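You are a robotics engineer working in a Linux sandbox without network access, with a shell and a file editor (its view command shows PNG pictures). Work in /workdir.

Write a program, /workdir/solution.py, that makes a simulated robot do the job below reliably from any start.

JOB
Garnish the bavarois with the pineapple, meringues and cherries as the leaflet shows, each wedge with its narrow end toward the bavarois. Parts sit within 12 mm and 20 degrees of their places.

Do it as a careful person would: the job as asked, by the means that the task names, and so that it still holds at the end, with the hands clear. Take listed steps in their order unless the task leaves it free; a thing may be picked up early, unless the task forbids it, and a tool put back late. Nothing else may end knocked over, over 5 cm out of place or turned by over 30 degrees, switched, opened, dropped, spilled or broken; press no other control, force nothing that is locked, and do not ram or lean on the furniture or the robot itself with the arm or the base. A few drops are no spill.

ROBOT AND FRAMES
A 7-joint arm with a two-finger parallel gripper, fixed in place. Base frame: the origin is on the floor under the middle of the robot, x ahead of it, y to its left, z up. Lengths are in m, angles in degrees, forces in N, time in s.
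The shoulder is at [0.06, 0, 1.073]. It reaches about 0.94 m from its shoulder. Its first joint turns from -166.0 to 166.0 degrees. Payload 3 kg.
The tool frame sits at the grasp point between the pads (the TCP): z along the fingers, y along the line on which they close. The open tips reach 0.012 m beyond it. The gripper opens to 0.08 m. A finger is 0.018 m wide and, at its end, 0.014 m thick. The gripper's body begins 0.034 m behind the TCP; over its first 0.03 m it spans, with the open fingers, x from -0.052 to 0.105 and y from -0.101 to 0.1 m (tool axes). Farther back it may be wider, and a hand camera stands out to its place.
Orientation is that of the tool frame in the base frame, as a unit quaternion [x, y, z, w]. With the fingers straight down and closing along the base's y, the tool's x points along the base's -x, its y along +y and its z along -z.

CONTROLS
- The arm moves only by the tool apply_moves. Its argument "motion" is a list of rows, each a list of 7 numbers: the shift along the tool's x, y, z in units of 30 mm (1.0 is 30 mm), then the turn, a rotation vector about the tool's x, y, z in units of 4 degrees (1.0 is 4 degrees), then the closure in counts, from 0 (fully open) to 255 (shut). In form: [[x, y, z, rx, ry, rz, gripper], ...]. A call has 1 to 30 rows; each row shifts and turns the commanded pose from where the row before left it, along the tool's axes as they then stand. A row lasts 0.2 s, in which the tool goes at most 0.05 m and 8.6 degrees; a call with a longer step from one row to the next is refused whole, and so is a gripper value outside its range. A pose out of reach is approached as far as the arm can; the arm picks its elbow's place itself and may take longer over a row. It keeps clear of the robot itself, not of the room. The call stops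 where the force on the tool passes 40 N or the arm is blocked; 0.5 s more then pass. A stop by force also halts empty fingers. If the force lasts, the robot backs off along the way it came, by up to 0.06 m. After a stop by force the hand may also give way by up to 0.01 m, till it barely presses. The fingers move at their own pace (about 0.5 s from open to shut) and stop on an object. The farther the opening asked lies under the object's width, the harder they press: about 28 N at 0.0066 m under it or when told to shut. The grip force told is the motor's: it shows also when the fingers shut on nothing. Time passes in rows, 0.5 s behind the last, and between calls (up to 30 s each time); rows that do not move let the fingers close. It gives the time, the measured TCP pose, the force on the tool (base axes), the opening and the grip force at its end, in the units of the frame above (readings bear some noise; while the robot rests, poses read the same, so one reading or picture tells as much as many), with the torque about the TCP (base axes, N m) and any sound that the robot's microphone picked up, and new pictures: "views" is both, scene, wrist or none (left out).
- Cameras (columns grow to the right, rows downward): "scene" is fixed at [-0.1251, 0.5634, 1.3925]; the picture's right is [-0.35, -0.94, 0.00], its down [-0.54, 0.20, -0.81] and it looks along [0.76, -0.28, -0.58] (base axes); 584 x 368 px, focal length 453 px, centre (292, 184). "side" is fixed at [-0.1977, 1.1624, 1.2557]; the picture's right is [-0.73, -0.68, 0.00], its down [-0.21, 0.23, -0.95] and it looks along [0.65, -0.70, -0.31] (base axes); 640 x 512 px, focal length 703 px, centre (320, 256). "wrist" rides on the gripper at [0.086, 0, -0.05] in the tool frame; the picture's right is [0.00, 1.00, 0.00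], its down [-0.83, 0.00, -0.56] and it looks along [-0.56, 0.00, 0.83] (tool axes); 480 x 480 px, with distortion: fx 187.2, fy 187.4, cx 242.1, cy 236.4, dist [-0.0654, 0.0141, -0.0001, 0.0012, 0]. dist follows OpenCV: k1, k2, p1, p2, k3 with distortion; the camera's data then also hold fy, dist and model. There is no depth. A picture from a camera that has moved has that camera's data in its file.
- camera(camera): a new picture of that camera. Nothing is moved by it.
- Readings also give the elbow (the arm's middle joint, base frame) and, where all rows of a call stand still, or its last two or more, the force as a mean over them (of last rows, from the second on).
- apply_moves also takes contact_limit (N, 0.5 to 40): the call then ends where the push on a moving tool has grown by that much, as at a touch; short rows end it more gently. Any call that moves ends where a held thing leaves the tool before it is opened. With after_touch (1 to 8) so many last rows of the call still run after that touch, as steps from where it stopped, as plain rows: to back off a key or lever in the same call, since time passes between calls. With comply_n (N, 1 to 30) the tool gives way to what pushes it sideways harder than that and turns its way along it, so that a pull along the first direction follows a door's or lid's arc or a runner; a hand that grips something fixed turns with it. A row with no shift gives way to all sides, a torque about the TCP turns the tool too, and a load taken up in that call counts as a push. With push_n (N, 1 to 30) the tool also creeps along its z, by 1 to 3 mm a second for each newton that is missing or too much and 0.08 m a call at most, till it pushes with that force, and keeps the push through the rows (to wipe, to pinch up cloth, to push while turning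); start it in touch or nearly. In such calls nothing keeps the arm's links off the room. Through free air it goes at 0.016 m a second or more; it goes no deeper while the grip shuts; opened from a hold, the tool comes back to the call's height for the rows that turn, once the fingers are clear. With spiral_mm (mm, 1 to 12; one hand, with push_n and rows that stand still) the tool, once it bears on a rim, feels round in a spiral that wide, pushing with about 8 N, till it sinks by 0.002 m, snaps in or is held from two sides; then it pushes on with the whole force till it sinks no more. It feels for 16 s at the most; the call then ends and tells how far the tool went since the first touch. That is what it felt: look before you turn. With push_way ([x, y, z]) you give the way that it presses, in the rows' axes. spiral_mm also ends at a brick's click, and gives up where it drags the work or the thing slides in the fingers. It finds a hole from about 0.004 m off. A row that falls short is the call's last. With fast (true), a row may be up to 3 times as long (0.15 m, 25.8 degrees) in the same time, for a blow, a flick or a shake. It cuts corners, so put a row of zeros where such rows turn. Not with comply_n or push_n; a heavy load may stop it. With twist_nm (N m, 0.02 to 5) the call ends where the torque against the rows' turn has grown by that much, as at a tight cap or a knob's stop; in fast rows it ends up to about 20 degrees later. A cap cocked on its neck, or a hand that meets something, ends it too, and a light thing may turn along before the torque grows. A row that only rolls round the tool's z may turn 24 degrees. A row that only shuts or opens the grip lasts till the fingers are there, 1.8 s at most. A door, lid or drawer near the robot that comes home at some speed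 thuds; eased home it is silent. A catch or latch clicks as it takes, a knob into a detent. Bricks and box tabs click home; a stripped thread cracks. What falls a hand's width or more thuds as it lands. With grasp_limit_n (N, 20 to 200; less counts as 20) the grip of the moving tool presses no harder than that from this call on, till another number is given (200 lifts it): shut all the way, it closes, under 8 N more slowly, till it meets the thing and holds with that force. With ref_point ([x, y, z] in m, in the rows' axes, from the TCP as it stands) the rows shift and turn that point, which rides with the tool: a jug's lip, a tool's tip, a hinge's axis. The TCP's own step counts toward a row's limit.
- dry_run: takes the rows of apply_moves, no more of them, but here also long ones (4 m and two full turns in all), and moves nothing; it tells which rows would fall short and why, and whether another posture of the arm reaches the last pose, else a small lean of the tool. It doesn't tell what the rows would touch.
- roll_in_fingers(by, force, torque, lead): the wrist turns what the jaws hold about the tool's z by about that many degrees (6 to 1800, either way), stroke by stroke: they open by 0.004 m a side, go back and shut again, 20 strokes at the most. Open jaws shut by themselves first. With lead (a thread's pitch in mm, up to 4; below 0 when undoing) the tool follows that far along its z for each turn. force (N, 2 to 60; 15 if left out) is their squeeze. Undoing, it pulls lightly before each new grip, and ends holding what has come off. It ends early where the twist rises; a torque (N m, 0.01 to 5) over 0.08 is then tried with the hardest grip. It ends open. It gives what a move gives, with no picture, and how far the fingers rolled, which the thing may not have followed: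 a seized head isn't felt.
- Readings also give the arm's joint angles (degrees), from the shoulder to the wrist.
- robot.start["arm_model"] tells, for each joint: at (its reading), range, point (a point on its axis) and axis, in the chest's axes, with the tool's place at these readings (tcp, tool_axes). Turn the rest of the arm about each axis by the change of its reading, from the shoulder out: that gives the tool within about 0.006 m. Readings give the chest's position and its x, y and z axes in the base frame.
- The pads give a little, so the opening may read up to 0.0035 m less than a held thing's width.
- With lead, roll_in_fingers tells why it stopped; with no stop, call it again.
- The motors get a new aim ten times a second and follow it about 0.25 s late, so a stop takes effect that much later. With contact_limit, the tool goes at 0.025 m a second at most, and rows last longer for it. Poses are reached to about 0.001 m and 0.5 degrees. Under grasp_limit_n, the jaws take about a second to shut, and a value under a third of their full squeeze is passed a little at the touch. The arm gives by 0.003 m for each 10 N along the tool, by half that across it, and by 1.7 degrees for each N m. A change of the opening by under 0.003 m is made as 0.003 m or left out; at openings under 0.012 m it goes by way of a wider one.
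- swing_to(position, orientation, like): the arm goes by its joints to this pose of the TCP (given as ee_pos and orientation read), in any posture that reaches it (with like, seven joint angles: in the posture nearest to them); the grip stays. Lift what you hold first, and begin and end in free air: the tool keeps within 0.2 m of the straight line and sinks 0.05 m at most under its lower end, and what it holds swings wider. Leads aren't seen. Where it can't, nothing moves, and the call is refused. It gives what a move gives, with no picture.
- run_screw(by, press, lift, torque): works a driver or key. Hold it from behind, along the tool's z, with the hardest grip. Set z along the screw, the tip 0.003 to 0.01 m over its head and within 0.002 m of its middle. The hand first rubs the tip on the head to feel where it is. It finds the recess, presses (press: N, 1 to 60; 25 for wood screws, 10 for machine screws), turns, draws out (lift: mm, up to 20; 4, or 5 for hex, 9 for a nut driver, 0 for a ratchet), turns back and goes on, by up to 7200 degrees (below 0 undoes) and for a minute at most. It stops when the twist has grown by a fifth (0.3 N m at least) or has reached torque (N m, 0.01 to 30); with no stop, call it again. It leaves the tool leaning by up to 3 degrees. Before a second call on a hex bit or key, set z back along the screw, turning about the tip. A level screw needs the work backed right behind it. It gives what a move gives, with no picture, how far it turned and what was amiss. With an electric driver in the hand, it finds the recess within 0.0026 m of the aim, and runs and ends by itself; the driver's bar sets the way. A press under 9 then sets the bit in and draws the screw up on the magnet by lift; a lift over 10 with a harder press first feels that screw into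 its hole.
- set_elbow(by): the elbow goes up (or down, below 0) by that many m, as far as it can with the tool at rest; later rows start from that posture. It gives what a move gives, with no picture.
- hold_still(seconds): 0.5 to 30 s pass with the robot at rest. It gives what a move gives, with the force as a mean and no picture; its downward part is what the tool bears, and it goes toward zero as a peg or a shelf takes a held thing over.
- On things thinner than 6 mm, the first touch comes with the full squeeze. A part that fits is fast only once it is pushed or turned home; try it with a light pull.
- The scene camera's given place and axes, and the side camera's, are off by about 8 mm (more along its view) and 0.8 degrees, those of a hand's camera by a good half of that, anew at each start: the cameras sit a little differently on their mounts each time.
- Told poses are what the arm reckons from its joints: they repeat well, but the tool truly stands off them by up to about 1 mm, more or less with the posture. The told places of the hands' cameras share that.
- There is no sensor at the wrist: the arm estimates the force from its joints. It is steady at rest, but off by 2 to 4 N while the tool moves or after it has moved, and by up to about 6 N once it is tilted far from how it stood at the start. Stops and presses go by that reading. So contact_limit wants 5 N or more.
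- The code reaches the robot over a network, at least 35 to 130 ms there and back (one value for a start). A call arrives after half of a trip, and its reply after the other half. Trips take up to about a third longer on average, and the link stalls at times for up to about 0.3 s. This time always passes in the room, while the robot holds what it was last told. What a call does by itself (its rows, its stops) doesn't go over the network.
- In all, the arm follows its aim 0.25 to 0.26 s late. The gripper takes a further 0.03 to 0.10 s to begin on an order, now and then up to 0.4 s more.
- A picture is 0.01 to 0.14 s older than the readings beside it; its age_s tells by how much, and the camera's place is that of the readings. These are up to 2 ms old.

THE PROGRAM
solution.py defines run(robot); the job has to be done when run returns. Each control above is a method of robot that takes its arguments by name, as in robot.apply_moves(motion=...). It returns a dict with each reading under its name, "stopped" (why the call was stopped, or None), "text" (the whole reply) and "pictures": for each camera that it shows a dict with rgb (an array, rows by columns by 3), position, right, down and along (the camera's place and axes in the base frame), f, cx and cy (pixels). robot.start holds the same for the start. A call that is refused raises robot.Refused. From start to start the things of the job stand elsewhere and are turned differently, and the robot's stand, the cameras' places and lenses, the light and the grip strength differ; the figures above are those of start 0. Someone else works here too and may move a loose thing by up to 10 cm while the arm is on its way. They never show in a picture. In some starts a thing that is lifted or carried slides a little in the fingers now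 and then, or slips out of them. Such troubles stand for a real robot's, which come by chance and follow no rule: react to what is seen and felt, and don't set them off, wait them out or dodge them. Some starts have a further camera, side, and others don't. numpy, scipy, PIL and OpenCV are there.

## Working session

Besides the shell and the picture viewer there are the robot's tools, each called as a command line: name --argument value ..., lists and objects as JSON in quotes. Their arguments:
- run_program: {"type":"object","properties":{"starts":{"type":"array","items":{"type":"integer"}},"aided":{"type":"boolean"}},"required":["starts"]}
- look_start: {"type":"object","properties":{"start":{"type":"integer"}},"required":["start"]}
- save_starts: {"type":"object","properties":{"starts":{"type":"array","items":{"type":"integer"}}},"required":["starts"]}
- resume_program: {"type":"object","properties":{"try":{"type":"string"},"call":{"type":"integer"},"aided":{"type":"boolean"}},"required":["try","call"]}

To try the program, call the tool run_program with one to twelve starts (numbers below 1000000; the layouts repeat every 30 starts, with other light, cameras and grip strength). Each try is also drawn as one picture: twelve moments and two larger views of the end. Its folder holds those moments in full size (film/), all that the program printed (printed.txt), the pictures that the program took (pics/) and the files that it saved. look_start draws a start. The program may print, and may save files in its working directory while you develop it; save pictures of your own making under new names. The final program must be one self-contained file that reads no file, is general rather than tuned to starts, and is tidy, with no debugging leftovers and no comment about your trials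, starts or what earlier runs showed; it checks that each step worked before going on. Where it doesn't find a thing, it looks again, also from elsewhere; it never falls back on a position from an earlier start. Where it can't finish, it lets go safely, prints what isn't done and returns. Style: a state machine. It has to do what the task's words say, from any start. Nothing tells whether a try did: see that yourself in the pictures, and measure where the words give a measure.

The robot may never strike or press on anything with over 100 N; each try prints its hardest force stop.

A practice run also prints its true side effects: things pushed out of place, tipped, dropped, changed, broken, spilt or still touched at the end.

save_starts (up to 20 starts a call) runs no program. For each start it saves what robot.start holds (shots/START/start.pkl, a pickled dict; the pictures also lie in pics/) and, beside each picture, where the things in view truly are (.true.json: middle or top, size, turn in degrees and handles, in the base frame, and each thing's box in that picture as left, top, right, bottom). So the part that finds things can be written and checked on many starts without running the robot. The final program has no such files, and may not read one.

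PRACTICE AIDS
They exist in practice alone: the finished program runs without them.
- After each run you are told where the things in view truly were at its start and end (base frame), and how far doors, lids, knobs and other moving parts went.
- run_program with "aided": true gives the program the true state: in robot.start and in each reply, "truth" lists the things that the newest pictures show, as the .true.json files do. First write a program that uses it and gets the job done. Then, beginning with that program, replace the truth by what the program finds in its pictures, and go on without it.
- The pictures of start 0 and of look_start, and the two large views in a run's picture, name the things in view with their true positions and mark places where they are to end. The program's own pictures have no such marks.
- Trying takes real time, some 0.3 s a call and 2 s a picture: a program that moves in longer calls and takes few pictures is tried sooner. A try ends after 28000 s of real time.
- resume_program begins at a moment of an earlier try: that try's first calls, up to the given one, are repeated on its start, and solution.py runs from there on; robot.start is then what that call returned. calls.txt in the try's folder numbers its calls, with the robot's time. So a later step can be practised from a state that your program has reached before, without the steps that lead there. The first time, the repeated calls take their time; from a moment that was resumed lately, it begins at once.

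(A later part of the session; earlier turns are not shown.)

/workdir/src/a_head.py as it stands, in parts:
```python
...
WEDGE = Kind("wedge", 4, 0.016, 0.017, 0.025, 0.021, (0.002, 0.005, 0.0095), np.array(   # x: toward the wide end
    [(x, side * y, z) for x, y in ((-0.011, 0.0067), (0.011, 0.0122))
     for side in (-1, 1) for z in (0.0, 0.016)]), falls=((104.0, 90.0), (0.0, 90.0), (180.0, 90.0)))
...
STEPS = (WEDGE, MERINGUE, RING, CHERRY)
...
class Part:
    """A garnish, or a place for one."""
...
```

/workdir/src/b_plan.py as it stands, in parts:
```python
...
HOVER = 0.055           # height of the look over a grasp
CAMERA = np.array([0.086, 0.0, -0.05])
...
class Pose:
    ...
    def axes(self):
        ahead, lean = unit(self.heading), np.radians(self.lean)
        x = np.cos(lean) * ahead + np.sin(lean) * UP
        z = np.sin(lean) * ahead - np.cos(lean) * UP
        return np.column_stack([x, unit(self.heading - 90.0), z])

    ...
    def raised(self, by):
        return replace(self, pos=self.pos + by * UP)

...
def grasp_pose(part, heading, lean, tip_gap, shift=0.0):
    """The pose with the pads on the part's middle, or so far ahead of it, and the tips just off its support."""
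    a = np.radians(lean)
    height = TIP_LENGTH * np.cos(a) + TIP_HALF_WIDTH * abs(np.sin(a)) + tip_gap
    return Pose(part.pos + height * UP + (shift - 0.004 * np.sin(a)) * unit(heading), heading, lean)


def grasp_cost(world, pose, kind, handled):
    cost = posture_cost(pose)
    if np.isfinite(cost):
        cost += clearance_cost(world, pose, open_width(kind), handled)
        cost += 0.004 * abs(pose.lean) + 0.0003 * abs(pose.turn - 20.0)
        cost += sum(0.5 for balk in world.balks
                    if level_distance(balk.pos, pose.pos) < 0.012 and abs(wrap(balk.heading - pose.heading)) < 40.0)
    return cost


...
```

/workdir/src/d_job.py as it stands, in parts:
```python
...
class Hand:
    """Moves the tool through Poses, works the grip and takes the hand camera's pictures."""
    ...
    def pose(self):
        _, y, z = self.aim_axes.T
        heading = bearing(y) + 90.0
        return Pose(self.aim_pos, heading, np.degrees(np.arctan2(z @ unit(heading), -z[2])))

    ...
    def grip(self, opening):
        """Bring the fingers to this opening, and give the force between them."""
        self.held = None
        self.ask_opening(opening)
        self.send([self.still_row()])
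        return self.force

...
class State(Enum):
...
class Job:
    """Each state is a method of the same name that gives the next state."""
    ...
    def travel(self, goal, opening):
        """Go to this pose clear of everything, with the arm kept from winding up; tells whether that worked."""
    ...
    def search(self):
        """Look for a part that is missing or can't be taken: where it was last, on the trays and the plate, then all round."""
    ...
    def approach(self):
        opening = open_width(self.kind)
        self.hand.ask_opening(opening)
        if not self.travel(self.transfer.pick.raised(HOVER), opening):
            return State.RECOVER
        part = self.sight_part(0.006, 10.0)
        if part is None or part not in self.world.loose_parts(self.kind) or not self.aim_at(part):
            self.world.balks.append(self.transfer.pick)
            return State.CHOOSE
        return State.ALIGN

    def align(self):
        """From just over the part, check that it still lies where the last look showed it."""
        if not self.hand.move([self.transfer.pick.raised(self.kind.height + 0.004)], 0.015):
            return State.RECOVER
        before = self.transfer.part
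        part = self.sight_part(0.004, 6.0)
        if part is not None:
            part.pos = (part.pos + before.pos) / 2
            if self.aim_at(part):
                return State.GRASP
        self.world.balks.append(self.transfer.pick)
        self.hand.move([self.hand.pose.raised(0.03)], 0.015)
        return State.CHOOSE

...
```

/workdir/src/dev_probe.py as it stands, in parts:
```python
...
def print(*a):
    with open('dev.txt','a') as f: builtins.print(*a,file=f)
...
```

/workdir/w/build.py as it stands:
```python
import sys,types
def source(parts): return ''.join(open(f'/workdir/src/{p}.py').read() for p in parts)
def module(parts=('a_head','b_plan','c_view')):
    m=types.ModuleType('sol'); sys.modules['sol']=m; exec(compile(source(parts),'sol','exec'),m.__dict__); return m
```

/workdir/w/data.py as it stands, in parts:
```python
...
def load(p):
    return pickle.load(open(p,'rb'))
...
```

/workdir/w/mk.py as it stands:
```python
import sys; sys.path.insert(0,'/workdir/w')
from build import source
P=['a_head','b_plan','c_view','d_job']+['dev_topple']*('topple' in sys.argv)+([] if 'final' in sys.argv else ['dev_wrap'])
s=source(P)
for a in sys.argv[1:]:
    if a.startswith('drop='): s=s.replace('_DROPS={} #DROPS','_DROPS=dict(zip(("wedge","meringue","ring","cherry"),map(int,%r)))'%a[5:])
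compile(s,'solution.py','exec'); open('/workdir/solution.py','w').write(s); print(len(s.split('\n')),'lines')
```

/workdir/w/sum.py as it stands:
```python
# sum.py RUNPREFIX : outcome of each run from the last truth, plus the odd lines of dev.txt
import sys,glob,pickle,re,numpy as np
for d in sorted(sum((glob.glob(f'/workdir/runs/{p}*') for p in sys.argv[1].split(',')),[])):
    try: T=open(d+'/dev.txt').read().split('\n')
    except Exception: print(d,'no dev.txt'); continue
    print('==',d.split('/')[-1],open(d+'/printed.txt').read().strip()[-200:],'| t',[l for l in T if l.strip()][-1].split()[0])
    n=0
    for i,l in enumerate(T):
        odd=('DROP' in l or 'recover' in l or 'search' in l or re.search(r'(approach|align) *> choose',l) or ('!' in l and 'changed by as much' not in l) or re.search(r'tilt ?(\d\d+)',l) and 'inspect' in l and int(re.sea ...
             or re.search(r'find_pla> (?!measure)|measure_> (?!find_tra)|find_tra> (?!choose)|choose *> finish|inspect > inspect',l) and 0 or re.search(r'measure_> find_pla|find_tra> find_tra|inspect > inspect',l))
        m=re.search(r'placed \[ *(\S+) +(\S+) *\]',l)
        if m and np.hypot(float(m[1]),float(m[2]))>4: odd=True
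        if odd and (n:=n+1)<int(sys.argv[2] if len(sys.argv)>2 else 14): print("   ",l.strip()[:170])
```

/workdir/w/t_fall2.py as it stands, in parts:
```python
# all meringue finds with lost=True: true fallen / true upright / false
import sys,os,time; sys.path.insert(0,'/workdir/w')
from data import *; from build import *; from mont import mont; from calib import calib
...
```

View /tmp/m1.png

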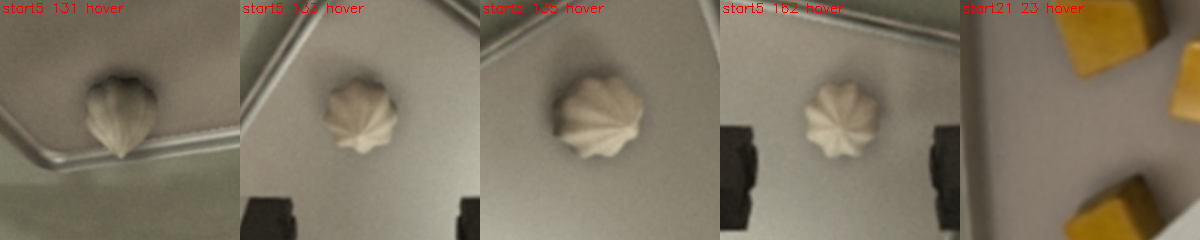

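```bash
cd /workdir && cat > w/moves.py <<'E'
import sys,glob,pickle,numpy as np
for d in sorted(sum((glob.glob(f'/workdir/runs/{p}*') for p in sys.argv[1].split(',')),[])):
    try: L=pickle.load(open(d+'/log.pkl','rb'))
    except Exception: continue
    G=lambda r:[t for t in r.get('truth',[]) if t['name'].split()[-1] in('wedge','meringue','ring','cherry','bavarois','tray')]
    seen=[];out=[]
    for i,(t,r) in enumerate(L):
        for x in G(r):
            c=np.array(x['centre'])
            if i>0 and t in('hover','near','grasp','search','tray','calib','overview','check') and c[2]<0.78 and x['name'].split()[-1]!='bavarois':
                old=[(np.linalg.norm(c-s),j) for n,s,j in seen if n==x['name']]
                cnt=len(old)
                if old and 0.015<min(old)[0] and t!='grasp' and cnt>=(4 if x['name'].split()[-1] in('wedge','meringue','cherry') else 1 if 'ring' in x['name'] else 2) and (t!='check'):
                    p=np.array(r['ee_pos']); q=np.array(L[i-1][1]['ee_pos'])
                    out.append('%d %s %s d=%.0f tool %s prev-tag %s dt %.1f'%(i,t,x['name'][-6:],1000*min(old)[0],((p-c)*1000).round().tolist(),L[i-1][0],r['clock']-L[i-1][1]['clock']))
            m=[k for k,(n,s,j) in enumerate(seen) if n==x['name'] and np.linalg.norm(c-s)<0.015]
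            if not m: seen.append((x['name'],c,i))
    print(d[14:],out[:2])
E
python3 w/moves.py 027,030,031,037 | grep -v '\[\]$' | cut -c1-220
```

```text
027_start5 ['11 tray g tray d=232 tool [-2.0, -237.0, 352.0] prev-tag calib dt 4.2']
027_start8 ['33 hover  wedge d=38 tool [-12.0, -45.0, 62.0] prev-tag check dt 7.9']
027_start9 ['146 hover ringue d=48 tool [54.0, -15.0, 59.0] prev-tag hover dt 1.5']
030_start13 ['43 hover  wedge d=58 tool [-28.0, -53.0, 63.0] prev-tag hover dt 1.6']
030_start17 ['52 hover  wedge d=34 tool [9.0, 32.0, 62.0] prev-tag check dt 5.2', '54 hover  wedge d=17 tool [13.0, 50.0, 63.0] prev-tag hover dt 2.8']
030_start21 ['80 hover ringue d=36 tool [-32.0, -19.0, 58.0] prev-tag check dt 7.7', '82 hover ringue d=19 tool [-722.0, -255.0, 98.0] prev-tag hover dt 12.0']
030_start7 ['38 hover  wedge d=50 tool [35.0, 44.0, 63.0] prev-tag check dt 6.0', '40 hover  wedge d=28 tool [-32.0, 65.0, 67.0] prev-tag hover dt 5.2']
031_start15 ['87 hover ringue d=49 tool [-23.0, 53.0, 58.0] prev-tag hover dt 5.6']
031_start26 ['12 tray g tray d=226 tool [-71.0, -229.0, 352.0] prev-tag tray dt 3.8']
031_start30 ['13 tray g tray d=222 tool [-170.0, -147.0, 353.0] prev-tag tray dt 3.4']
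031_start32 ['21 hover  wedge d=47 tool [-41.0, 24.0, 63.0] prev-tag tray dt 7.6', '23 search  wedge d=22 tool [6.0, 53.0, 121.0] prev-tag hover dt 3.8']
037_start1 ['136 hover ringue d=15 tool [2.0, 51.0, 57.0] prev-tag hover dt 3.6', '138 search ringue d=35 tool [6.0, 90.0, 60.0] prev-tag hover dt 3.7']
037_start21 ['22 hover  wedge d=40 tool [-52.0, 7.0, 63.0] prev-tag tray dt 7.3']
037_start26 ['12 tray g tray d=226 tool [-71.0, -229.0, 352.0] prev-tag tray dt 3.8', '65 hover  wedge d=53 tool [-7.0, -54.0, 65.0] prev-tag check dt 5.2']
037_start3 ['149 hover ringue d=22 tool [-14.0, 38.0, 59.0] prev-tag check dt 7.1']
037_start5 ['12 tray g tray d=232 tool [-3.0, -236.0, 352.0] prev-tag tray dt 3.4']
```

```bash
cd /workdir && cat > /tmp/e.py <<'E'
import sys; sys.path.insert(0,'/workdir/w'); from ed import *
sub(B,'''def grasp_cost(world, pose, kind, handled):''','''def overlook(pick, rise):
    """The pose so high over a grasp, and higher by as much as a lean lowers the camera, for a steep look at the part."""
    return pick.raised(rise + CAMERA[0] * np.sin(np.radians(max(-pick.lean, 0.0))) * 1.1)


def grasp_cost(world, pose, kind, handled):'''.replace(' * 1.1)',')'))
sub(D,'''self.travel(self.transfer.pick.raised(HOVER), opening)''','''self.travel(overlook(self.transfer.pick, HOVER), opening)''')
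sub(D,'''[self.transfer.pick.raised(self.kind.height + 0.004)]''','''[overlook(self.transfer.pick, self.kind.height + 0.004)]''')
E
python3 /tmp/e.py && cat > /tmp/x.py <<'E'
import sys; sys.path.insert(0,'/workdir/w')
from build import *; import numpy as np
S=module()
for K in (S.WEDGE,S.MERINGUE,S.CHERRY,S.RING):
  o=[]
  for lean in (-30,-25,-20,-15,0,15):
    p=S.Part(K,np.array([0.6,0,0.744])); g=S.grasp_pose(p,180.,lean,K.tip_gaps[0]); q=S.overlook(g,K.height+0.004); c=q.pos+q.axes@S.CAMERA-p.pos
    o.append('%d: %.2f'%(lean,np.hypot(*c[:2])/c[2]))
  print(K.name,o)
E
python3 /tmp/x.py
```

```text
wedge ['-30: 1.27', '-25: 1.23', '-20: 1.19', '-15: 1.15', '0: 1.02', '15: 0.65']
meringue ['-30: 1.10', '-25: 1.07', '-20: 1.04', '-15: 1.01', '0: 0.90', '15: 0.58']
cherry ['-30: 1.19', '-25: 1.16', '-20: 1.12', '-15: 1.09', '0: 0.97', '15: 0.62']
ring ['-30: 1.25', '-25: 1.21', '-20: 1.18', '-15: 1.14', '0: 1.01', '15: 0.64']
```

```bash
cd /workdir && cat > /tmp/e.py <<'E'
import sys; sys.path.insert(0,'/workdir/w'); from ed import *
sub(B,'''    """The pose so high over a grasp, and higher by as much as a lean lowers the camera, for a steep look at the part."""
    return pick.raised(rise + CAMERA[0] * np.sin(np.radians(max(-pick.lean, 0.0))))
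''','''    """The pose so high over a grasp; higher where its lean lowers the camera, so that the view stays steep."""
    return pick.raised(rise + 0.0018 * max(-pick.lean, 0.0))
''')
E
python3 /tmp/e.py && python3 /tmp/x.py && python3 w/mk.py drop=1111
```

```text
wedge ['-30: 1.11', '-25: 1.11', '-20: 1.10', '-15: 1.09', '0: 1.02', '15: 0.65']
meringue ['-30: 0.98', '-25: 0.98', '-20: 0.97', '-15: 0.96', '0: 0.90', '15: 0.58']
cherry ['-30: 1.05', '-25: 1.05', '-20: 1.05', '-15: 1.03', '0: 0.97', '15: 0.62']
ring ['-30: 1.10', '-25: 1.10', '-20: 1.09', '-15: 1.08', '0: 1.01', '15: 0.64']
1500 lines
```

run_program --starts '[3,5,16,10,13,27]' --aided true

```text
start 3: the program ran to its end; ended at 813 s after 399 calls; force stops 0; side effects: none; picture: runs/038_start3/film.png
truly, at the start (base frame, m): pineapple ring middle [0.112, 0.56, 0.751], turned -4.0 degrees; pineapple wedge middle [0.147, 0.407, 0.752], turned 16.0 degrees; meringue middle [0.69, 0.549, 0.757], turned 15.0 degrees; cocktail cherry middle [0.722, 0.434, 0.753], turned 15.0 degrees; pineapple wedge middle [0.057, 0.413, 0.752], turned 96.0 degrees; meringue middle [0.603, 0.525, 0.757], turned 15.0 degrees; cocktail cherry middle [0.635, 0.41, 0.753], turned 15.0 degrees; pineapple wedge middle [0.151, 0.479, 0.752], turned -159.0 degrees; meringue middle [0.707, 0.489, 0.757], turned 15.0 degrees; cocktail cherry middle [0.736, 0.383, 0.753], turned 15.0 degrees; pineapple wedge middle [0.062, 0.485, 0.752], turned -64.0 degrees; meringue middle [0.62, 0.465, 0.757], turned 15.0 degrees; cocktail cherry middle [0.649, 0.359, 0.753], turned 15.0 degrees; bavarois middle [0.365, 0.468, 0.779], turned 0.0 degrees; baking tray middle [0.669, 0.455, 0.746], turned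 15.0 degrees; baking tray middle [0.107, 0.485, 0.746], turned -4.0 degrees
truly, at the end (base frame, m): pineapple ring middle [0.365, 0.467, 0.825], turned -33.0 degrees; pineapple wedge middle [0.268, 0.471, 0.756], turned 176.0 degrees; meringue middle [0.433, 0.398, 0.761], turned 67.0 degrees; cocktail cherry middle [0.396, 0.498, 0.822], turned 7.0 degrees; pineapple wedge middle [0.464, 0.465, 0.756], turned -1.0 degrees; meringue middle [0.295, 0.398, 0.761], turned -72.0 degrees; cocktail cherry middle [0.336, 0.499, 0.823], turned 146.0 degrees; pineapple wedge middle [0.364, 0.565, 0.756], turned 91.0 degrees; meringue middle [0.433, 0.536, 0.761], turned -135.0 degrees; cocktail cherry middle [0.394, 0.438, 0.822], turned 58.0 degrees; pineapple wedge middle [0.363, 0.369, 0.756], turned -92.0 degrees; meringue middle [0.296, 0.536, 0.761], turned 8.0 degrees; cocktail cherry middle [0.335, 0.439, 0.823], turned -34.0 degrees; bavarois middle [0.366, 0.469, 0.779], turned -2.0 degrees; baking tray middle [0.107, 0.485, 0.746], turned -4.0 degrees; leaflet middle [0.105, 0.765, 0.873], turned -6.0 degrees
The bavarois is garnished.

start 5: the program ran to its end; ended at 630 s after 348 calls; force stops 0; side effects: none; picture: runs/038_start5/film.png
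truly, at the start (base frame, m): pineapple ring middle [0.034, 0.576, 0.751], turned 6.0 degrees; pineapple wedge middle [0.096, 0.432, 0.752], turned 26.0 degrees; meringue middle [0.611, 0.621, 0.757], turned 2.0 degrees; cocktail cherry middle [0.615, 0.502, 0.753], turned 2.0 degrees; pineapple wedge middle [0.006, 0.422, 0.752], turned 106.0 degrees; meringue middle [0.521, 0.617, 0.757], turned 2.0 degrees; cocktail cherry middle [0.525, 0.499, 0.753], turned 2.0 degrees; pineapple wedge middle [0.088, 0.503, 0.752], turned -149.0 degrees; meringue middle [0.613, 0.559, 0.757], turned 2.0 degrees; cocktail cherry middle [0.617, 0.449, 0.753], turned 2.0 degrees; pineapple wedge middle [-0.002, 0.493, 0.752], turned -54.0 degrees; meringue middle [0.523, 0.555, 0.757], turned 2.0 degrees; cocktail cherry middle [0.527, 0.446, 0.753], turned 2.0 degrees; bavarois middle [0.315, 0.518, 0.779], turned 0.0 degrees; baking tray middle [0.043, 0.501, 0.746], turned 6.0 degrees
truly, at the end (base frame, m): pineapple ring middle [0.311, 0.513, 0.825], turned -46.0 degrees; pineapple wedge middle [0.315, 0.617, 0.756], turned 91.0 degrees; meringue middle [0.385, 0.449, 0.761], turned 103.0 degrees; cocktail cherry middle [0.345, 0.549, 0.822], turned -65.0 degrees; pineapple wedge middle [0.216, 0.519, 0.756], turned 179.0 degrees; meringue middle [0.245, 0.45, 0.761], turned -13.0 degrees; cocktail cherry middle [0.345, 0.489, 0.822], turned 7.0 degrees; pineapple wedge middle [0.412, 0.52, 0.756], turned 0.0 degrees; meringue middle [0.246, 0.588, 0.761], turned -81.0 degrees; cocktail cherry middle [0.286, 0.548, 0.822], turned 55.0 degrees; pineapple wedge middle [0.315, 0.419, 0.756], turned -90.0 degrees; meringue middle [0.384, 0.588, 0.761], turned -43.0 degrees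; cocktail cherry middle [0.285, 0.488, 0.822], turned -28.0 degrees; bavarois middle [0.315, 0.518, 0.779], turned 0.0 degrees; baking tray middle [0.569, 0.534, 0.746], turned 2.0 degrees; leaflet middle [0.178, 0.842, 0.873], turned -18.0 degrees
truly, parts that move: white pizza box right back ear turns from 90 (shut) to 0 (open) degrees: 0 at the start, 0 to 0 on the way, 0 at the end; white pizza box right front ear turns from 90 (shut) to 0 (open) degrees: -0 at the start, -0 to -0 on the way, -0 at the end; white pizza box right side turns from 90 (shut) to 0 (open) degrees: 0 at the start, 0 to 0 on the way, 0 at the end
The bavarois is garnished.

start 16: the program ran to its end; ended at 875 s after 332 calls; force stops 0; side effects: none; picture: runs/038_start16/film.png
truly, at the start (base frame, m): pineapple ring middle [0.451, 0.596, 0.751], turned -40.0 degrees; pineapple wedge middle [0.388, 0.453, 0.752], turned -20.0 degrees; meringue middle [0.917, 0.141, 0.757], turned -55.0 degrees; cocktail cherry middle [0.819, 0.073, 0.753], turned -55.0 degrees; pineapple wedge middle [0.32, 0.511, 0.752], turned 60.0 degrees; meringue middle [0.865, 0.215, 0.757], turned -55.0 degrees; cocktail cherry middle [0.768, 0.147, 0.753], turned -55.0 degrees; pineapple wedge middle [0.435, 0.508, 0.752], turned 165.0 degrees; meringue middle [0.866, 0.105, 0.757], turned -55.0 degrees; cocktail cherry middle [0.776, 0.042, 0.753], turned -55.0 degrees; pineapple wedge middle [0.366, 0.566, 0.752], turned -100.0 degrees; meringue middle [0.815, 0.179, 0.757], turned -55.0 degrees; cocktail cherry middle [0.724, 0.116, 0.753], turned -55.0 degrees; bavarois middle [0.624, 0.32, 0.779], turned -45.0 degrees; baking tray middle [0.402, 0.539, 0.746],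 turned -40.0 degrees
truly, at the end (base frame, m): pineapple ring middle [0.625, 0.319, 0.825], turned -18.0 degrees; pineapple wedge middle [0.692, 0.25, 0.756], turned -48.0 degrees; meringue middle [0.623, 0.221, 0.761], turned 26.0 degrees; cocktail cherry middle [0.625, 0.362, 0.822], turned 13.0 degrees; pineapple wedge middle [0.557, 0.388, 0.756], turned 134.0 degrees; meringue middle [0.724, 0.352, 0.762], turned -117.0 degrees; cocktail cherry middle [0.582, 0.32, 0.822], turned -85.0 degrees; pineapple wedge middle [0.556, 0.251, 0.756], turned -136.0 degrees; meringue middle [0.527, 0.321, 0.761], turned -47.0 degrees; cocktail cherry middle [0.667, 0.319, 0.822], turned -76.0 degrees; pineapple wedge middle [0.693, 0.386, 0.756], turned 44.0 degrees; meringue middle [0.624, 0.417, 0.761], turned -129.0 degrees; cocktail cherry middle [0.625, 0.277, 0.823], turned -82.0 degrees; bavarois middle [0.624, 0.32, 0.779], turned -45.0 degrees; baking tray middle [0.822, 0.129, 0.746], turned -55.0 degrees; baking tray middle [0.402, 0.539, 0.746], turned -40.0 degrees
Not done; still to be placed: 1 of 4 (meringue).

start 10: the program ran to its end; ended at 559 s after 346 calls; force stops 0; side effects: none; picture: runs/038_start10/film.png
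truly, at the start (base frame, m): pineapple ring middle [0.021, 0.632, 0.751], turned 13.0 degrees; pineapple wedge middle [0.099, 0.497, 0.752], turned 33.0 degrees; meringue middle [0.615, 0.634, 0.757], turned 3.0 degrees; cocktail cherry middle [0.621, 0.515, 0.753], turned 3.0 degrees; pineapple wedge middle [0.011, 0.476, 0.752], turned 113.0 degrees; meringue middle [0.525, 0.629, 0.757], turned 3.0 degrees; cocktail cherry middle [0.531, 0.511, 0.753], turned 3.0 degrees; pineapple wedge middle [0.082, 0.567, 0.752], turned -142.0 degrees; meringue middle [0.618, 0.572, 0.757], turned 3.0 degrees; cocktail cherry middle [0.624, 0.462, 0.753], turned 3.0 degrees; pineapple wedge middle [-0.005, 0.546, 0.752], turned -47.0 degrees; meringue middle [0.528, 0.567, 0.757], turned 3.0 degrees; cocktail cherry middle [0.534, 0.458, 0.753], turned 3.0 degrees; bavarois middle [0.315, 0.568, 0.779], turned 0.0 degrees; baking tray middle [0.574, 0.547, 0.746], turned 3.0 degrees
truly, at the end (base frame, m): pineapple ring middle [0.315, 0.568, 0.825], turned 23.0 degrees; pineapple wedge middle [0.316, 0.666, 0.756], turned 89.0 degrees; meringue middle [0.385, 0.499, 0.761], turned 93.0 degrees; cocktail cherry middle [0.286, 0.598, 0.823], turned 80.0 degrees; pineapple wedge middle [0.414, 0.569, 0.756], turned -1.0 degrees; meringue middle [0.246, 0.499, 0.761], turned -27.0 degrees; cocktail cherry middle [0.344, 0.597, 0.823], turned -92.0 degrees; pineapple wedge middle [0.218, 0.569, 0.756], turned -179.0 degrees; meringue middle [0.384, 0.638, 0.761], turned -74.0 degrees; cocktail cherry middle [0.346, 0.539, 0.822], turned 60.0 degrees; pineapple wedge middle [0.315, 0.472, 0.756], turned -90.0 degrees; meringue middle [0.247, 0.637, 0.761], turned 3.0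 degrees; cocktail cherry middle [0.286, 0.538, 0.822], turned -32.0 degrees; bavarois middle [0.315, 0.568, 0.779], turned 0.0 degrees; baking tray middle [0.574, 0.547, 0.746], turned 3.0 degrees; leaflet middle [0.19, 0.831, 0.873], turned -2.0 degrees
The bavarois is garnished.

start 13: the program ran to its end; ended at 1573 s after 543 calls; force stops 0; side effects: garnish wedge1 broken; picture: runs/038_start13/film.png
truly, at the start (base frame, m): pineapple ring middle [0.063, 0.523, 0.751], turned -7.0 degrees; pineapple wedge middle [0.09, 0.369, 0.752], turned 13.0 degrees; meringue middle [0.63, 0.528, 0.757], turned -6.0 degrees; cocktail cherry middle [0.617, 0.41, 0.753], turned -6.0 degrees; pineapple wedge middle [0.0, 0.379, 0.752], turned 93.0 degrees; meringue middle [0.541, 0.538, 0.757], turned -6.0 degrees; cocktail cherry middle [0.527, 0.42, 0.753], turned -6.0 degrees; pineapple wedge middle [0.098, 0.44, 0.752], turned -162.0 degrees; meringue middle [0.623, 0.466, 0.757], turned -6.0 degrees; cocktail cherry middle [0.611, 0.357, 0.753], turned -6.0 degrees; pineapple wedge middle [0.009, 0.451, 0.752], turned -67.0 degrees; meringue middle [0.534, 0.476, 0.757], turned -6.0 degrees; cocktail cherry middle [0.521, 0.367, 0.753], turned -6.0 degrees; bavarois middle [0.315, 0.468, 0.779], turned 0.0 degrees; baking tray middle [0.576, 0.448, 0.746], turned -6.0 degrees
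truly, at the end (base frame, m): pineapple ring middle [0.314, 0.468, 0.825], turned 16.0 degrees; pineapple wedge middle [0.413, 0.468, 0.756], turned -1.0 degrees; meringue middle [0.384, 0.398, 0.761], turned -109.0 degrees; cocktail cherry middle [0.399, 0.45, 0.758], turned 116.0 degrees; pineapple wedge middle [0.217, 0.467, 0.756], turned 177.0 degrees; meringue middle [0.344, 0.578, 0.758], turned 71.0 degrees; cocktail cherry middle [0.344, 0.438, 0.822], turned 67.0 degrees; pineapple wedge middle [0.314, 0.563, 0.756], turned 90.0 degrees; meringue middle [0.244, 0.537, 0.761], turned 172.0 degrees; cocktail cherry middle [0.286, 0.438, 0.822], turned -29.0 degrees; pineapple wedge middle [0.315, 0.371, 0.756], turned -92.0 degrees; meringue middle [0.385, 0.535, 0.761], turned -6.0 degrees; cocktail cherry middle [0.345, 0.497, 0.822], turned -28.0 degrees; bavarois middle [0.315, 0.468, 0.779], turned 0.0 degrees; baking tray middle [0.054, 0.449, 0.746], turned -7.0 degrees; baking tray middle [0.576, 0.448, 0.746], turned -6.0 degrees
Not done; still to be placed: 1 of 4 (meringue), 1 of 4 (cherry).

start 27: the program ran to its end; ended at 550 s after 317 calls; force stops 0; side effects: garnish wedge1 broken; picture: runs/038_start27/film.png
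truly, at the start (base frame, m): pineapple ring middle [0.005, 0.638, 0.751], turned 15.0 degrees; pineapple wedge middle [0.088, 0.505, 0.752], turned 35.0 degrees; meringue middle [0.621, 0.642, 0.757], turned 1.0 degrees; cocktail cherry middle [0.623, 0.523, 0.753], turned 1.0 degrees; pineapple wedge middle [0.001, 0.482, 0.752], turned 115.0 degrees; meringue middle [0.531, 0.64, 0.757], turned 1.0 degrees; cocktail cherry middle [0.533, 0.521, 0.753], turned 1.0 degrees; pineapple wedge middle [0.069, 0.574, 0.752], turned -140.0 degrees; meringue middle [0.622, 0.58, 0.757], turned 1.0 degrees; cocktail cherry middle [0.623, 0.47, 0.753], turned 1.0 degrees; pineapple wedge middle [-0.018, 0.551, 0.752], turned -45.0 degrees; meringue middle [0.532, 0.578, 0.757], turned 1.0 degrees; cocktail cherry middle [0.533, 0.468, 0.753], turned 1.0 degrees; baking tray middle [0.025, 0.566, 0.746], turned 15.0 degrees; bavarois middle [0.315, 0.568, 0.779], turned 0.0 degrees
truly, at the end (base frame, m): pineapple ring middle [0.315, 0.569, 0.825], turned -15.0 degrees; pineapple wedge middle [0.413, 0.565, 0.756], turned 1.0 degrees; meringue middle [0.383, 0.499, 0.761], turned 91.0 degrees; cocktail cherry middle [0.344, 0.597, 0.823], turned -89.0 degrees; pineapple wedge middle [0.218, 0.567, 0.756], turned 177.0 degrees; meringue middle [0.384, 0.634, 0.761], turned 165.0 degrees; cocktail cherry middle [0.286, 0.598, 0.822], turned 67.0 degrees; pineapple wedge middle [0.315, 0.663, 0.756], turned 89.0 degrees; meringue middle [0.247, 0.5, 0.761], turned 9.0 degrees; cocktail cherry middle [0.285, 0.537, 0.822], turned -37.0 degrees; pineapple wedge middle [0.314, 0.469, 0.756], turned -90.0 degrees; meringue middle [0.245, 0.637, 0.761], turned 107.0 degrees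; cocktail cherry middle [0.344, 0.538, 0.822], turned 60.0 degrees; bavarois middle [0.315, 0.568, 0.779], turned 0.0 degrees; baking tray middle [0.577, 0.556, 0.746], turned 1.0 degrees; leaflet middle [0.21, 0.837, 0.873], turned 2.0 degrees
The bavarois is garnished.
```

```bash
cd /workdir && python3 w/sum.py 038 16
```

```text
== 038_start10 The bavarois is garnished. | t 559
    DROP at [0.1351, 0.5242, 0.8288] None set()
    ! carry 85.3 [0.1351, 0.5242, 0.8288] [-0.3, -2.2, 0.7] 0.0211 0.0 []
    85   45 carry   > recover  open 21.1/0.0 rel [-18.   10.1  75.1] tilt 0
    91   46 recover > choose    n 4414
    98   50 approach> choose   err [-52.3   1. ] y2 n 3414
    98   52 choose  > search
    102   52 search  > choose    n 4414
    DROP at [0.4309, 0.5645, 0.8504] None set()
    ! carry 273.8 [0.4309, 0.5645, 0.8504] [0.3, 1.5, -0.4] 0.0264 0.0 ['heard: thud']
    274  164 carry   > recover  open 26.4/0.0 rel [ 59.   51.2 112.2] tilt 0
    280  165 recover > choose    n 4414
    DROP at [0.0898, 0.6307, 0.8595] None set()
    ! carry 407.1 [0.0898, 0.6307, 0.8595] [-0.7, -0.9, -1.2] 0.0469 0.0 ['heard: thud']
    407  244 carry   > recover  open 46.9/0.0 rel [-17.8  58.8 108.7] tilt 0
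    413  245 recover > choose    n 4414
== 038_start13 Not done; still to be placed: 1 of 4 (meringue), 1 of 4 (cherry). | t 1573
    ! swing tray [59.9, -31.8, 1.4, 148.4, 0.9, 63.4, -0.8]
    DROP at [0.3133, 0.5656, 0.8106] None set()
    ! carry 84.9 [0.3133, 0.5656, 0.8106] [0.6, -0.3, 2.0] 0.0208 0.0 []
    85   35 carry   > recover  open 20.8/0.0 rel [-4.  59.4 56.5] tilt 2
    92   36 recover > choose    n 4414
    106   41 approach> choose   err [0.6 1.5] y97 n 4414
    190   86 approach> choose   err [0.7 0.3] y1 n 4414
    302  143 grasp   > recover  open 27.7/0.3 rel [-0.1 -0.2  5.1] tilt 3
    308  147 recover > choose    n 4414
    DROP at [0.3262, 0.5526, 0.8511] None {('ringue', 0.344, 0.578, 0.758, 119)}
    ! carry 345.1 [0.3262, 0.5526, 0.8511] [2.2, -0.5, 1.0] 0.0264 0.1 []
    345  171 carry   > recover  open 26.4/0.1 rel [-41.4 -29.3  84. ] tilt 119
    351  172 recover > choose    n 4314
    351  176 choose  > search
    446  176 search  > choose    n 4414
== 038_start16 Not done; still to be placed: 1 of 4 (meringue). | t 874
    DROP at [0.6546, 0.3119, 0.8484] None set()
    ! carry 62.6 [0.6546, 0.3119, 0.8484] [-0.7, 2.3, -0.8] 0.0215 0.0 []
    63   28 carry   > recover  open 21.5/0.0 rel [ 8.2 15.6 27. ] tilt 0
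    68   29 recover > choose    n 4514
    DROP at [0.6988, 0.3736, 0.8505] None set()
    ! carry 238.1 [0.6988, 0.3736, 0.8505] [0.7, 1.7, 0.6] 0.027 0.1 ['heard: thud']
    238  127 carry   > recover  open 27.0/0.1 rel [ -1.7 -12.5  93.7] tilt 1
    245  128 recover > choose    n 4414
    339  185 choose  > search
    653  185 search  > choose    n 4414
    677  235 approach> recover  err [0.2 1.4] n 4414
    683  236 recover > choose    n 4414
    DROP at [0.5819, 0.3202, 0.8774] None set()
    ! carry 739.9 [0.5819, 0.3202, 0.8774] [1.6, 2.9, -0.7] 0.016 0.0 []
    740  262 carry   > recover  open 16.0/0.0 rel [-35.4 -35.9  50.4] tilt 0
== 038_start27 The bavarois is garnished. | t 550
    DROP at [0.3032, 0.5764, 0.8489] None {(' wedge', 0.216, 0.575, 0.756, 180)}
    ! carry 61.6 [0.3032, 0.5764, 0.8489] [0.5, 1.6, -1.0] 0.0214 0.2 []
    62   29 carry   > recover  open 21.4/0.2 rel [ 41.8  38.4 114.1] tilt 180
    67   30 recover > choose    n 4414
    96   46 inspect > choose   placed [ 0.  -1.6] y-38 tilt180 n 4414
    146   74 inspect > choose   placed [0.7 0.3] y-3 tilt180 n 4414
    150   76 approach> choose   err [-35.8 -56.5] y4 n 3414
    150   78 choose  > search
    154   78 search  > choose    n 4414
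    DROP at [0.3023, 0.5255, 0.8495] None {(' wedge', 0.218, 0.567, 0.756, 180)}
    ! carry 230.4 [0.3023, 0.5255, 0.8495] [-0.2, 1.9, -0.9] 0.027 0.0 []
    230  123 carry   > recover  open 27.0/0.0 rel [37.5  1.7 29.4] tilt 0
    236  124 recover > choose    n 4414
    DROP at [0.6233, 0.5214, 0.8779] None {(' wedge', 0.218, 0.567, 0.756, 180), ('cherry', 0.642, 0.512, 0.753, 72)}
    ! carry 442.8 [0.6233, 0.5214, 0.8779] [0.8, 1.3, -2.1] 0.0162 0.1 []
== 038_start3 The bavarois is garnished. | t 813
    75   37 approach> choose   err [-48.2  16.4] y-7 n 4414
    79   39 approach> choose   err [-22.4   7.3] y4 n 4414
    DROP at [0.2608, 0.5376, 0.8089] None {(' wedge', 0.232, 0.526, 0.753, 31)}
    ! carry 100.0 [0.2608, 0.5376, 0.8089] [-0.5, 0.1, 2.1] 0.0216 0.0 []
    100   50 carry   > recover  open 21.6/0.0 rel [-32.1  27.6  47.9] tilt 31
    106   51 recover > choose    n 4414
    176   86 align   > choose   err [ 2.6 -0. ] y3 tilt31 n 4414
    186   89 approach> choose   err [-2.1  1.6] y-2 tilt31 n 4414
    196   93 align   > choose   err [-2.1  1.6] y-2 tilt31 n 4414
    203   96 approach> choose   err [-6.2  2.5] y-2 tilt31 n 4414
    214   98 approach> choose   err [ 2.9 -0.4] y2 tilt31 n 4414
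    226  100 approach> choose   err [-2.1  0.4] y96 tilt31 n 4414
    238  102 approach> choose   err [ 2.1 -0.4] y2 tilt31 n 4414
    250  104 approach> choose   err [-1.7  0.4] y96 tilt31 n 4414
    261  106 approach> choose   err [ 2.5 -0. ] y-1 tilt31 n 4414
== 038_start5 The bavarois is garnished. | t 630
    55   23 align   > choose   err [54.6 38.7] y-16 n 3414
    55   26 choose  > search
    57   26 search  > choose    n 4414
    64   28 approach> choose   err [5.1 3.8] y2 n 4414
    DROP at [0.1135, 0.4973, 0.8518] None set()
    ! carry 86.8 [0.1135, 0.4973, 0.8518] [0.4, 2.7, 0.0] 0.0206 0.0 []
    87   38 carry   > recover  open 20.6/0.0 rel [49.9 18.5 88.1] tilt 0
    94   40 recover > choose    n 4414
    DROP at [0.4588, 0.5754, 0.8514] None set()
    ! carry 229.8 [0.4588, 0.5754, 0.8514] [0.7, 1.3, 0.2] 0.0273 0.0 ['heard: thud']
    230  116 carry   > recover  open 27.3/0.0 rel [ 24.7 -28.8 109.4] tilt 0
    236  117 recover > choose    n 4513
    250  121 approach> choose   err [-4.3 93.2] n 4414
    351  175 grasp   > recover  open 26.9/0.4 rel [0.6 0.3 4.9] tilt 0
    360  185 recover > choose    n 4414
```

```bash
cd /workdir && grep -v 'changed by as much' runs/038_start27/dev.txt | awk '$1<=150 || /DROP/' | sed -n '5,48p' | cut -c1-160; echo; grep -v 'changed by as much' runs/038_start13/dev.txt | sed -n '5,46p' | cut -c1-160
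```

```text
   48   21 approach> align    err [0.4 0.7] y-1 n 4414
   50   23 align   > grasp    err [0.2 0.9] y-1 n 4414
   57   25 grasp   > carry    open 23.4/17.5 rel [-1.2  1.1  8.3] tilt 0
   DROP at [0.3032, 0.5764, 0.8489] None {(' wedge', 0.216, 0.575, 0.756, 180)}
   ! carry 61.6 [0.3032, 0.5764, 0.8489] [0.5, 1.6, -1.0] 0.0214 0.2 []
   62   29 carry   > recover  open 21.4/0.2 rel [ 41.8  38.4 114.1] tilt 180
   67   30 recover > choose    n 4414
   67   34 choose  > approach wedge [0.217 0.574 0.748] -> [0.045 0.498 0.744] cost 1.91 lean 20 h 16.4 turn 98 86
   78   34 approach> align    err [1.9 0.8] y2 tilt180 n 4414
   80   36 align   > grasp    err [0.4 0.6] y0 tilt180 n 4414
   87   38 grasp   > carry    open 24.2/21.5 rel [-1.   2.8  7.8] tilt 180
   89   42 carry   > place    open 24.2/21.8 rel [-0.6  3.2  7.9] tilt 180
   94   43 place   > inspect  
   96   46 inspect > choose   placed [ 0.  -1.6] y-38 tilt180 n 4414
   96   48 choose  > approach wedge [0.089 0.504 0.744] -> [0.413 0.566 0.748] cost 0.46 lean 20 h 16.4 turn -51 -58
  103   48 approach> align    err [0.2 1. ] y-0 n 4414
  106   50 align   > grasp    err [-0.   0.8] y1 n 4414
  113   52 grasp   > carry    open 23.2/18.6 rel [-1.3 -0.4  8.1] tilt 1
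  116   56 carry   > place    open 23.2/17.7 rel [-1.2  0.4  8.5] tilt 0
  121   57 place   > inspect  
  123   60 inspect > choose   placed [-0.3 -0.8] y1 n 4414
  123   62 choose  > approach wedge [0.045 0.494 0.744] -> [0.217 0.567 0.748] cost 0.37 lean 20 h 16.4 turn 46 105
  129   62 approach> align    err [-0.4 -0.4] y-1 tilt180 n 4414
  132   64 align   > grasp    err [-0.6 -0.2] y-2 tilt180 n 4414
  138   66 grasp   > carry    open 22.1/9.1 rel [-1.1  0.6  8.9] tilt 180
  140   70 carry   > place    open 22.1/8.8 rel [-1.5  0.   8.7] tilt 180
  144   71 place   > inspect  
  146   74 inspect > choose   placed [0.7 0.3] y-3 tilt180 n 4414
  146   76 choose  > approach wedge [0.07  0.574 0.744] -> [0.316 0.664 0.748] cost 0.66 lean 15 h 15.9 turn 129 20
  150   76 approach> choose   err [-35.8 -56.5] y4 n 3414
  150   78 choose  > search   
   DROP at [0.3023, 0.5255, 0.8495] None {(' wedge', 0.218, 0.567, 0.756, 180)}
   ! carry 230.4 [0.3023, 0.5255, 0.8495] [-0.2, 1.9, -0.9] 0.027 0.0 []
   DROP at [0.6233, 0.5214, 0.8779] None {(' wedge', 0.218, 0.567, 0.756, 180), ('cherry', 0.642, 0.512, 0.753, 72)}
   ! carry 442.8 [0.6233, 0.5214, 0.8779] [0.8, 1.3, -2.1] 0.0162 0.1 []

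   66   27 choose  > approach wedge [-0.     0.377  0.744] -> [0.314 0.565 0.748] cost 0.35 lean 20 h 16.4 turn -5 24
   72   27 approach> align    err [0.5 0.6] y0 n 4414
   74   29 align   > grasp    err [0.5 0.8] y0 n 4414
   80   31 grasp   > carry    open 23.8/17.2 rel [-2.5 -0.6  7.7] tilt 1
   DROP at [0.3133, 0.5656, 0.8106] None set()
   ! carry 84.9 [0.3133, 0.5656, 0.8106] [0.6, -0.3, 2.0] 0.0208 0.0 []
   85   35 carry   > recover  open 20.8/0.0 rel [-4.  59.4 56.5] tilt 2
   92   36 recover > choose    n 4414
   92   41 choose  > approach wedge FALLEN -4 [0.253 0.548 0.748] -> [0.045 0.38  0.744] cost 3.67 lean 30 h 16.9 turn 65 -95
  106   41 approach> choose   err [0.6 1.5] y97 n 4414
  106   43 choose  > approach wedge [0.097 0.437 0.744] -> [0.314 0.565 0.748] cost 0.45 lean 20 h 16.4 turn 113 24
  111   43 approach> align    err [0.6 1.2] y-0 n 4414
  114   45 align   > grasp    err [0.4 1.4] y-0 n 4414
  120   47 grasp   > carry    open 24.1/18.1 rel [ 0.1 -0.5  8.7] tilt 0
  125   51 carry   > place    open 24.1/18.3 rel [0.4 0.1 7.8] tilt 0
  129   52 place   > inspect  
  131   55 inspect > choose   placed [-0.1 -1.7] y-0 n 4414
  131   57 choose  > approach wedge [0.088 0.368 0.744] -> [0.412 0.467 0.748] cost 0.46 lean 20 h 16.4 turn -68 -52
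  136   57 approach> align    err [0.5 1.4] y-2 n 4414
  139   59 align   > grasp    err [0.7 1.2] y-1 n 4414
  145   61 grasp   > carry    open 24.1/17.5 rel [-1.1  0.2  8.1] tilt 0
  149   65 carry   > place    open 24.1/17.9 rel [-2.   0.6  8.3] tilt 0
  153   66 place   > inspect  
  157   69 inspect > choose   placed [0.6 0.1] y-2 n 4414
  157   72 choose  > approach wedge [0.008 0.449 0.744] -> [0.315 0.369 0.748] cost 1.36 lean -15 h 18.9 turn 17 34
  163   72 approach> align    err [0.3 1.7] y0 n 4414
  165   74 align   > grasp    err [0.3 2.1] y-1 n 4414
  173   76 grasp   > carry    open 23.8/18.0 rel [-0.6 -0.2 10.8] tilt 0
  176   80 carry   > place    open 24.1/17.1 rel [-0.2 -0.2 11. ] tilt 0
  181   81 place   > inspect  
  184   84 inspect > choose   placed [0.4 2.3] y-2 n 4414
  184   86 choose  > approach wedge [0.252 0.551 0.748] -> [0.216 0.466 0.748] cost 2.19 lean 25 h 24.2 turn 21 108
  190   86 approach> choose   err [0.7 0.3] y1 n 4414
  190   88 choose  > approach wedge [0.253 0.55  0.748] -> [0.049 0.414 0.744] cost 2.50 lean 25 h 16.7 turn 61 0
  198   88 approach> align    err [1.9 0.7] y-2 n 4414
  200   90 align   > grasp    err [2.6 0.2] y1 n 4414
  206   92 grasp   > carry    open 25.1/23.1 rel [0.1 2.1 8.3] tilt 3
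  209   96 carry   > place    open 25.1/22.9 rel [-0.3  1.5  8.3] tilt 3
  214   97 place   > inspect  
  216  100 inspect > choose   placed [-2.4 -1.4] y-34 n 4414
  216  102 choose  > approach wedge [0.047 0.412 0.744] -> [0.216 0.466 0.748] cost 0.39 lean 20 h 16.4 turn -33 108
  219  102 approach> align    err [0.5 1.1] y0 n 4414
```

```bash
cd /workdir && ls runs/038_start27; cat > w/forces.py <<'E'
import glob,re,sys
for d in sorted(sum((glob.glob(f'/workdir/runs/{p}*') for p in sys.argv[1].split(',')),[])):
    try: T=open(d+'/dev.txt').read().split('\n')
    except: continue
    kind=None;R={}
    for l in T:
        m=re.search(r'choose  > approach (\w+)',l)
        if m: kind=m[1]
        m=re.search(r'grasp   > carry +open (\S+)/(\S+)',l)
        if m: R.setdefault(kind,[]).append((float(m[2]),float(m[1])))
    print(d[14:].replace('_start',':'),*['%s %.0f-%.1f@%.1f'%(k[0],min(v)[0],*max(v)) for k,v in R.items() if k!='meringue'],end=' | ')
E
python3 w/forces.py 027,03; echo; grep -il "broken" runs/*/*.txt | head
```

```text
calls.txt
dev.txt
film
film.png
log.pkl
pics
printed.txt
solution.py
027:10 w 13-16.1@24.4 r 15-15.2@49.8 c 9-9.7@17.8 | 027:11 w 9-16.2@24.3 r 9-9.2@48.6 c 8-9.3@17.9 | 027:12 w 13-18.1@23.8 r 10-10.1@48.6 c 10-11.8@17.6 | 027:5 w 15-21.1@24.1 r 10-10.4@48.6 c 9-13.7@17.5 | 027:6 w 14-16.7@24.2 r 11-10.7@48.8 c 10-11.0@17.7 | 027:7 w 12-13.8@24.2 | 027:8 w 13-16.8@24.1 r 14-13.7@49.6 c 9-9.7@18.0 | 027:9 w 15-18.2@23.9 r 12-11.6@48.3 c 10-10.9@17.8 | 030:13 w 17-18.0@23.8 r 14-13.6@48.8 c 10-11.0@17.8 | 030:14 w 13-14.2@24.6 r 10-10.0@49.0 c 9-9.6@17.9 | 030:16 w 13-14.8@24.4 r 10-10.2@49.1 c 7-11.3@17.8 | 030:17 w 15-20.8@24.2 r 14-14.2@48.8 c 12-12.1@17.8 | 030:18 w 12-15.9@24.4 | 030:19 w 10-12.6@24.8 r 8-7.5@49.2 c 7-7.7@18.0 | 030:21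 w 13-16.6@24.4 r 8-8.1@48.7 c 7-9.8@17.8 | 030:7 w 14-13.9@23.9 r 10-9.5@49.3 c 8-9.7@17.7 | 031:15 w 10-15.6@24.2 r 9-9.4@48.9 c 8-11.3@17.7 | 031:18 w 14-15.9@24.4 r 13-13.4@49.8 c 10-10.3@17.5 | 031:22 w 8-12.9@24.3 r 9-8.8@49.3 c 6-8.2@17.9 | 031:23 w 14-18.2@23.4 r 15-14.9@48.6 c 8-13.4@17.1 | 031:25 w 13-13.9@24.4 r 10-9.6@49.5 c 7-9.8@17.9 | 031:26 w 11-11.4@24.3 r 10-10.5@49.4 c 8-8.6@17.9 | 031:27 w 17-22.0@23.7 r 11-11.3@48.3 c 9-12.3@17.4 | 031:28 w 17-20.2@24.1 r 12-11.7@48.4 c 10-12.8@17.4 | 031:29 w 14-21.0@23.8 r 13-13.3@48.8 c 11-13.8@17.4 | 031:30 w 9-11.5@24.9 r 9-9.2@49.4 c 6-7.8@18.1 | 031:32 w 12-18.6@23.5 r 14-13.6@48.3 c 8-13.3@17.0 | 031:4 w 13-19.5@24.1 r 15-14.7@48.7 c 9-11.9@17.9 | 032:1 w 7-17.6@24.3 r 10-13.7@49.8 c 8-10.4@17.7 | 032:2 w 8-15.1@24.4 r 8-11.0@49.2 c 7-11.2@17.8 | 032:3 w 12-16.3@24.4 r 11-10.9@49.3 c 9-12.2@17.9 | 032:5 w 17-22.7@24.8 r 11-13.1@48.3 c 8-13.5@17.1 | 032:6 w 14-16.7@24.4 r 9-13.6@49.2 c 9-12.9@20.2 | 032:8 w 16-15.8@24.1 r 13-13.3@49.6 c 10-11.4@17.7 | 033:0 w 12-13.5@24.2 | 033:11 w 14-16.3@23.8 | 033:19 w 10-12.3@24.8 | 033:2 w 15-15.4@24.4 | 033:22 | 033:7 w 14-14.2@24.2 | 034:0 w 5-16.9@25.1 r 11-11.1@49.3 c 8-9.9@17.7 | 035:0 w 4-16.3@24.8 r 12-12.4@49.3 c 7-9.8@18.0 | 036:7 w 11-18.4@25.7 r 9-9.1@49.0 c 8-10.8@17.7 | 037:1 w 10-17.3@24.3 r 13-12.7@49.2 c 8-10.4@17.7 | 037:12 w 15-18.4@24.0 r 12-11.8@49.1 c 11-12.3@17.5 | 037:14 w 13-14.7@24.4 r 8-7.8@49.0 c 9-9.4@17.5 | 037:16 w 10-15.2@24.4 r 10-9.9@48.6 c 8-10.8@17.8 | 037:21 w 7-16.2@24.4 r 9-9.0@48.9 c 9-9.7@17.6 | 037:23 w 13-21.5@23.4 r 14-13.8@48.3 c 9-14.2@17.1 | 037:24 w 12-15.8@24.4 r 10-10.0@49.2 c 8-10.5@17.8 | 037:26 w 9-12.0@24.3 r 8-7.8@49.0 c 7-8.3@17.9 | 037:3 w 13-15.6@24.6 r 8-7.8@49.0 c 9-9.2@17.9 | 037:5 w 17-21.8@24.1 r 12-12.3@48.3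 c 10-13.2@17.5 | 037:8 w 13-17.1@24.1 r 13-12.9@49.3 c 10-10.0@17.7 | 037:9 w 16-19.6@24.1 r 10-10.1@48.6 c 10-13.7@17.6 | 038:10 w 13-17.5@24.8 r 13-15.4@50.2 c 9-11.3@17.8 | 038:13 w 10-23.1@25.1 r 13-13.6@49.2 c 10-12.6@17.5 | 038:16 w 14-18.0@24.3 r 10-10.5@48.8 c 8-10.3@17.7 | 038:27 w 9-22.5@23.5 r 12-12.4@48.5 c 8-13.2@17.3 | 038:3 w 12-15.7@24.4 r 9-8.7@48.7 c 8-9.4@17.6 | 038:5 w 18-20.9@23.8 r 13-17.9@49.7 c 10-14.1@17.5 | 
```

```bash
cd /workdir && cat > src/dev_squeeze.py <<'E'


_ASKS=[0.0200,0.0190,0.0180,0.0165]
def _take(self,kind):
    a=_ASKS.pop(0) if _ASKS else 0.021
    f=self.grip(a); print('at',self.pose.pos.round(3)[:2],'ask',a,'open',self.opening,'force',f)
    self.held=kind; return True
Hand.take=_take
STEPS_ALL=STEPS
_choose=Job.choose
def _ch(self):
    s=_choose(self)
    return s if self.kind is WEDGE else State.FINISH
Job.choose=_ch
E
sed -i "s/+\['dev_topple'\]\*('topple' in sys.argv)/+['dev_topple']*('topple' in sys.argv)+['dev_squeeze']*('squeeze' in sys.argv)/" w/mk.py && python3 w/mk.py squeeze
```

```text
1514 lines
```

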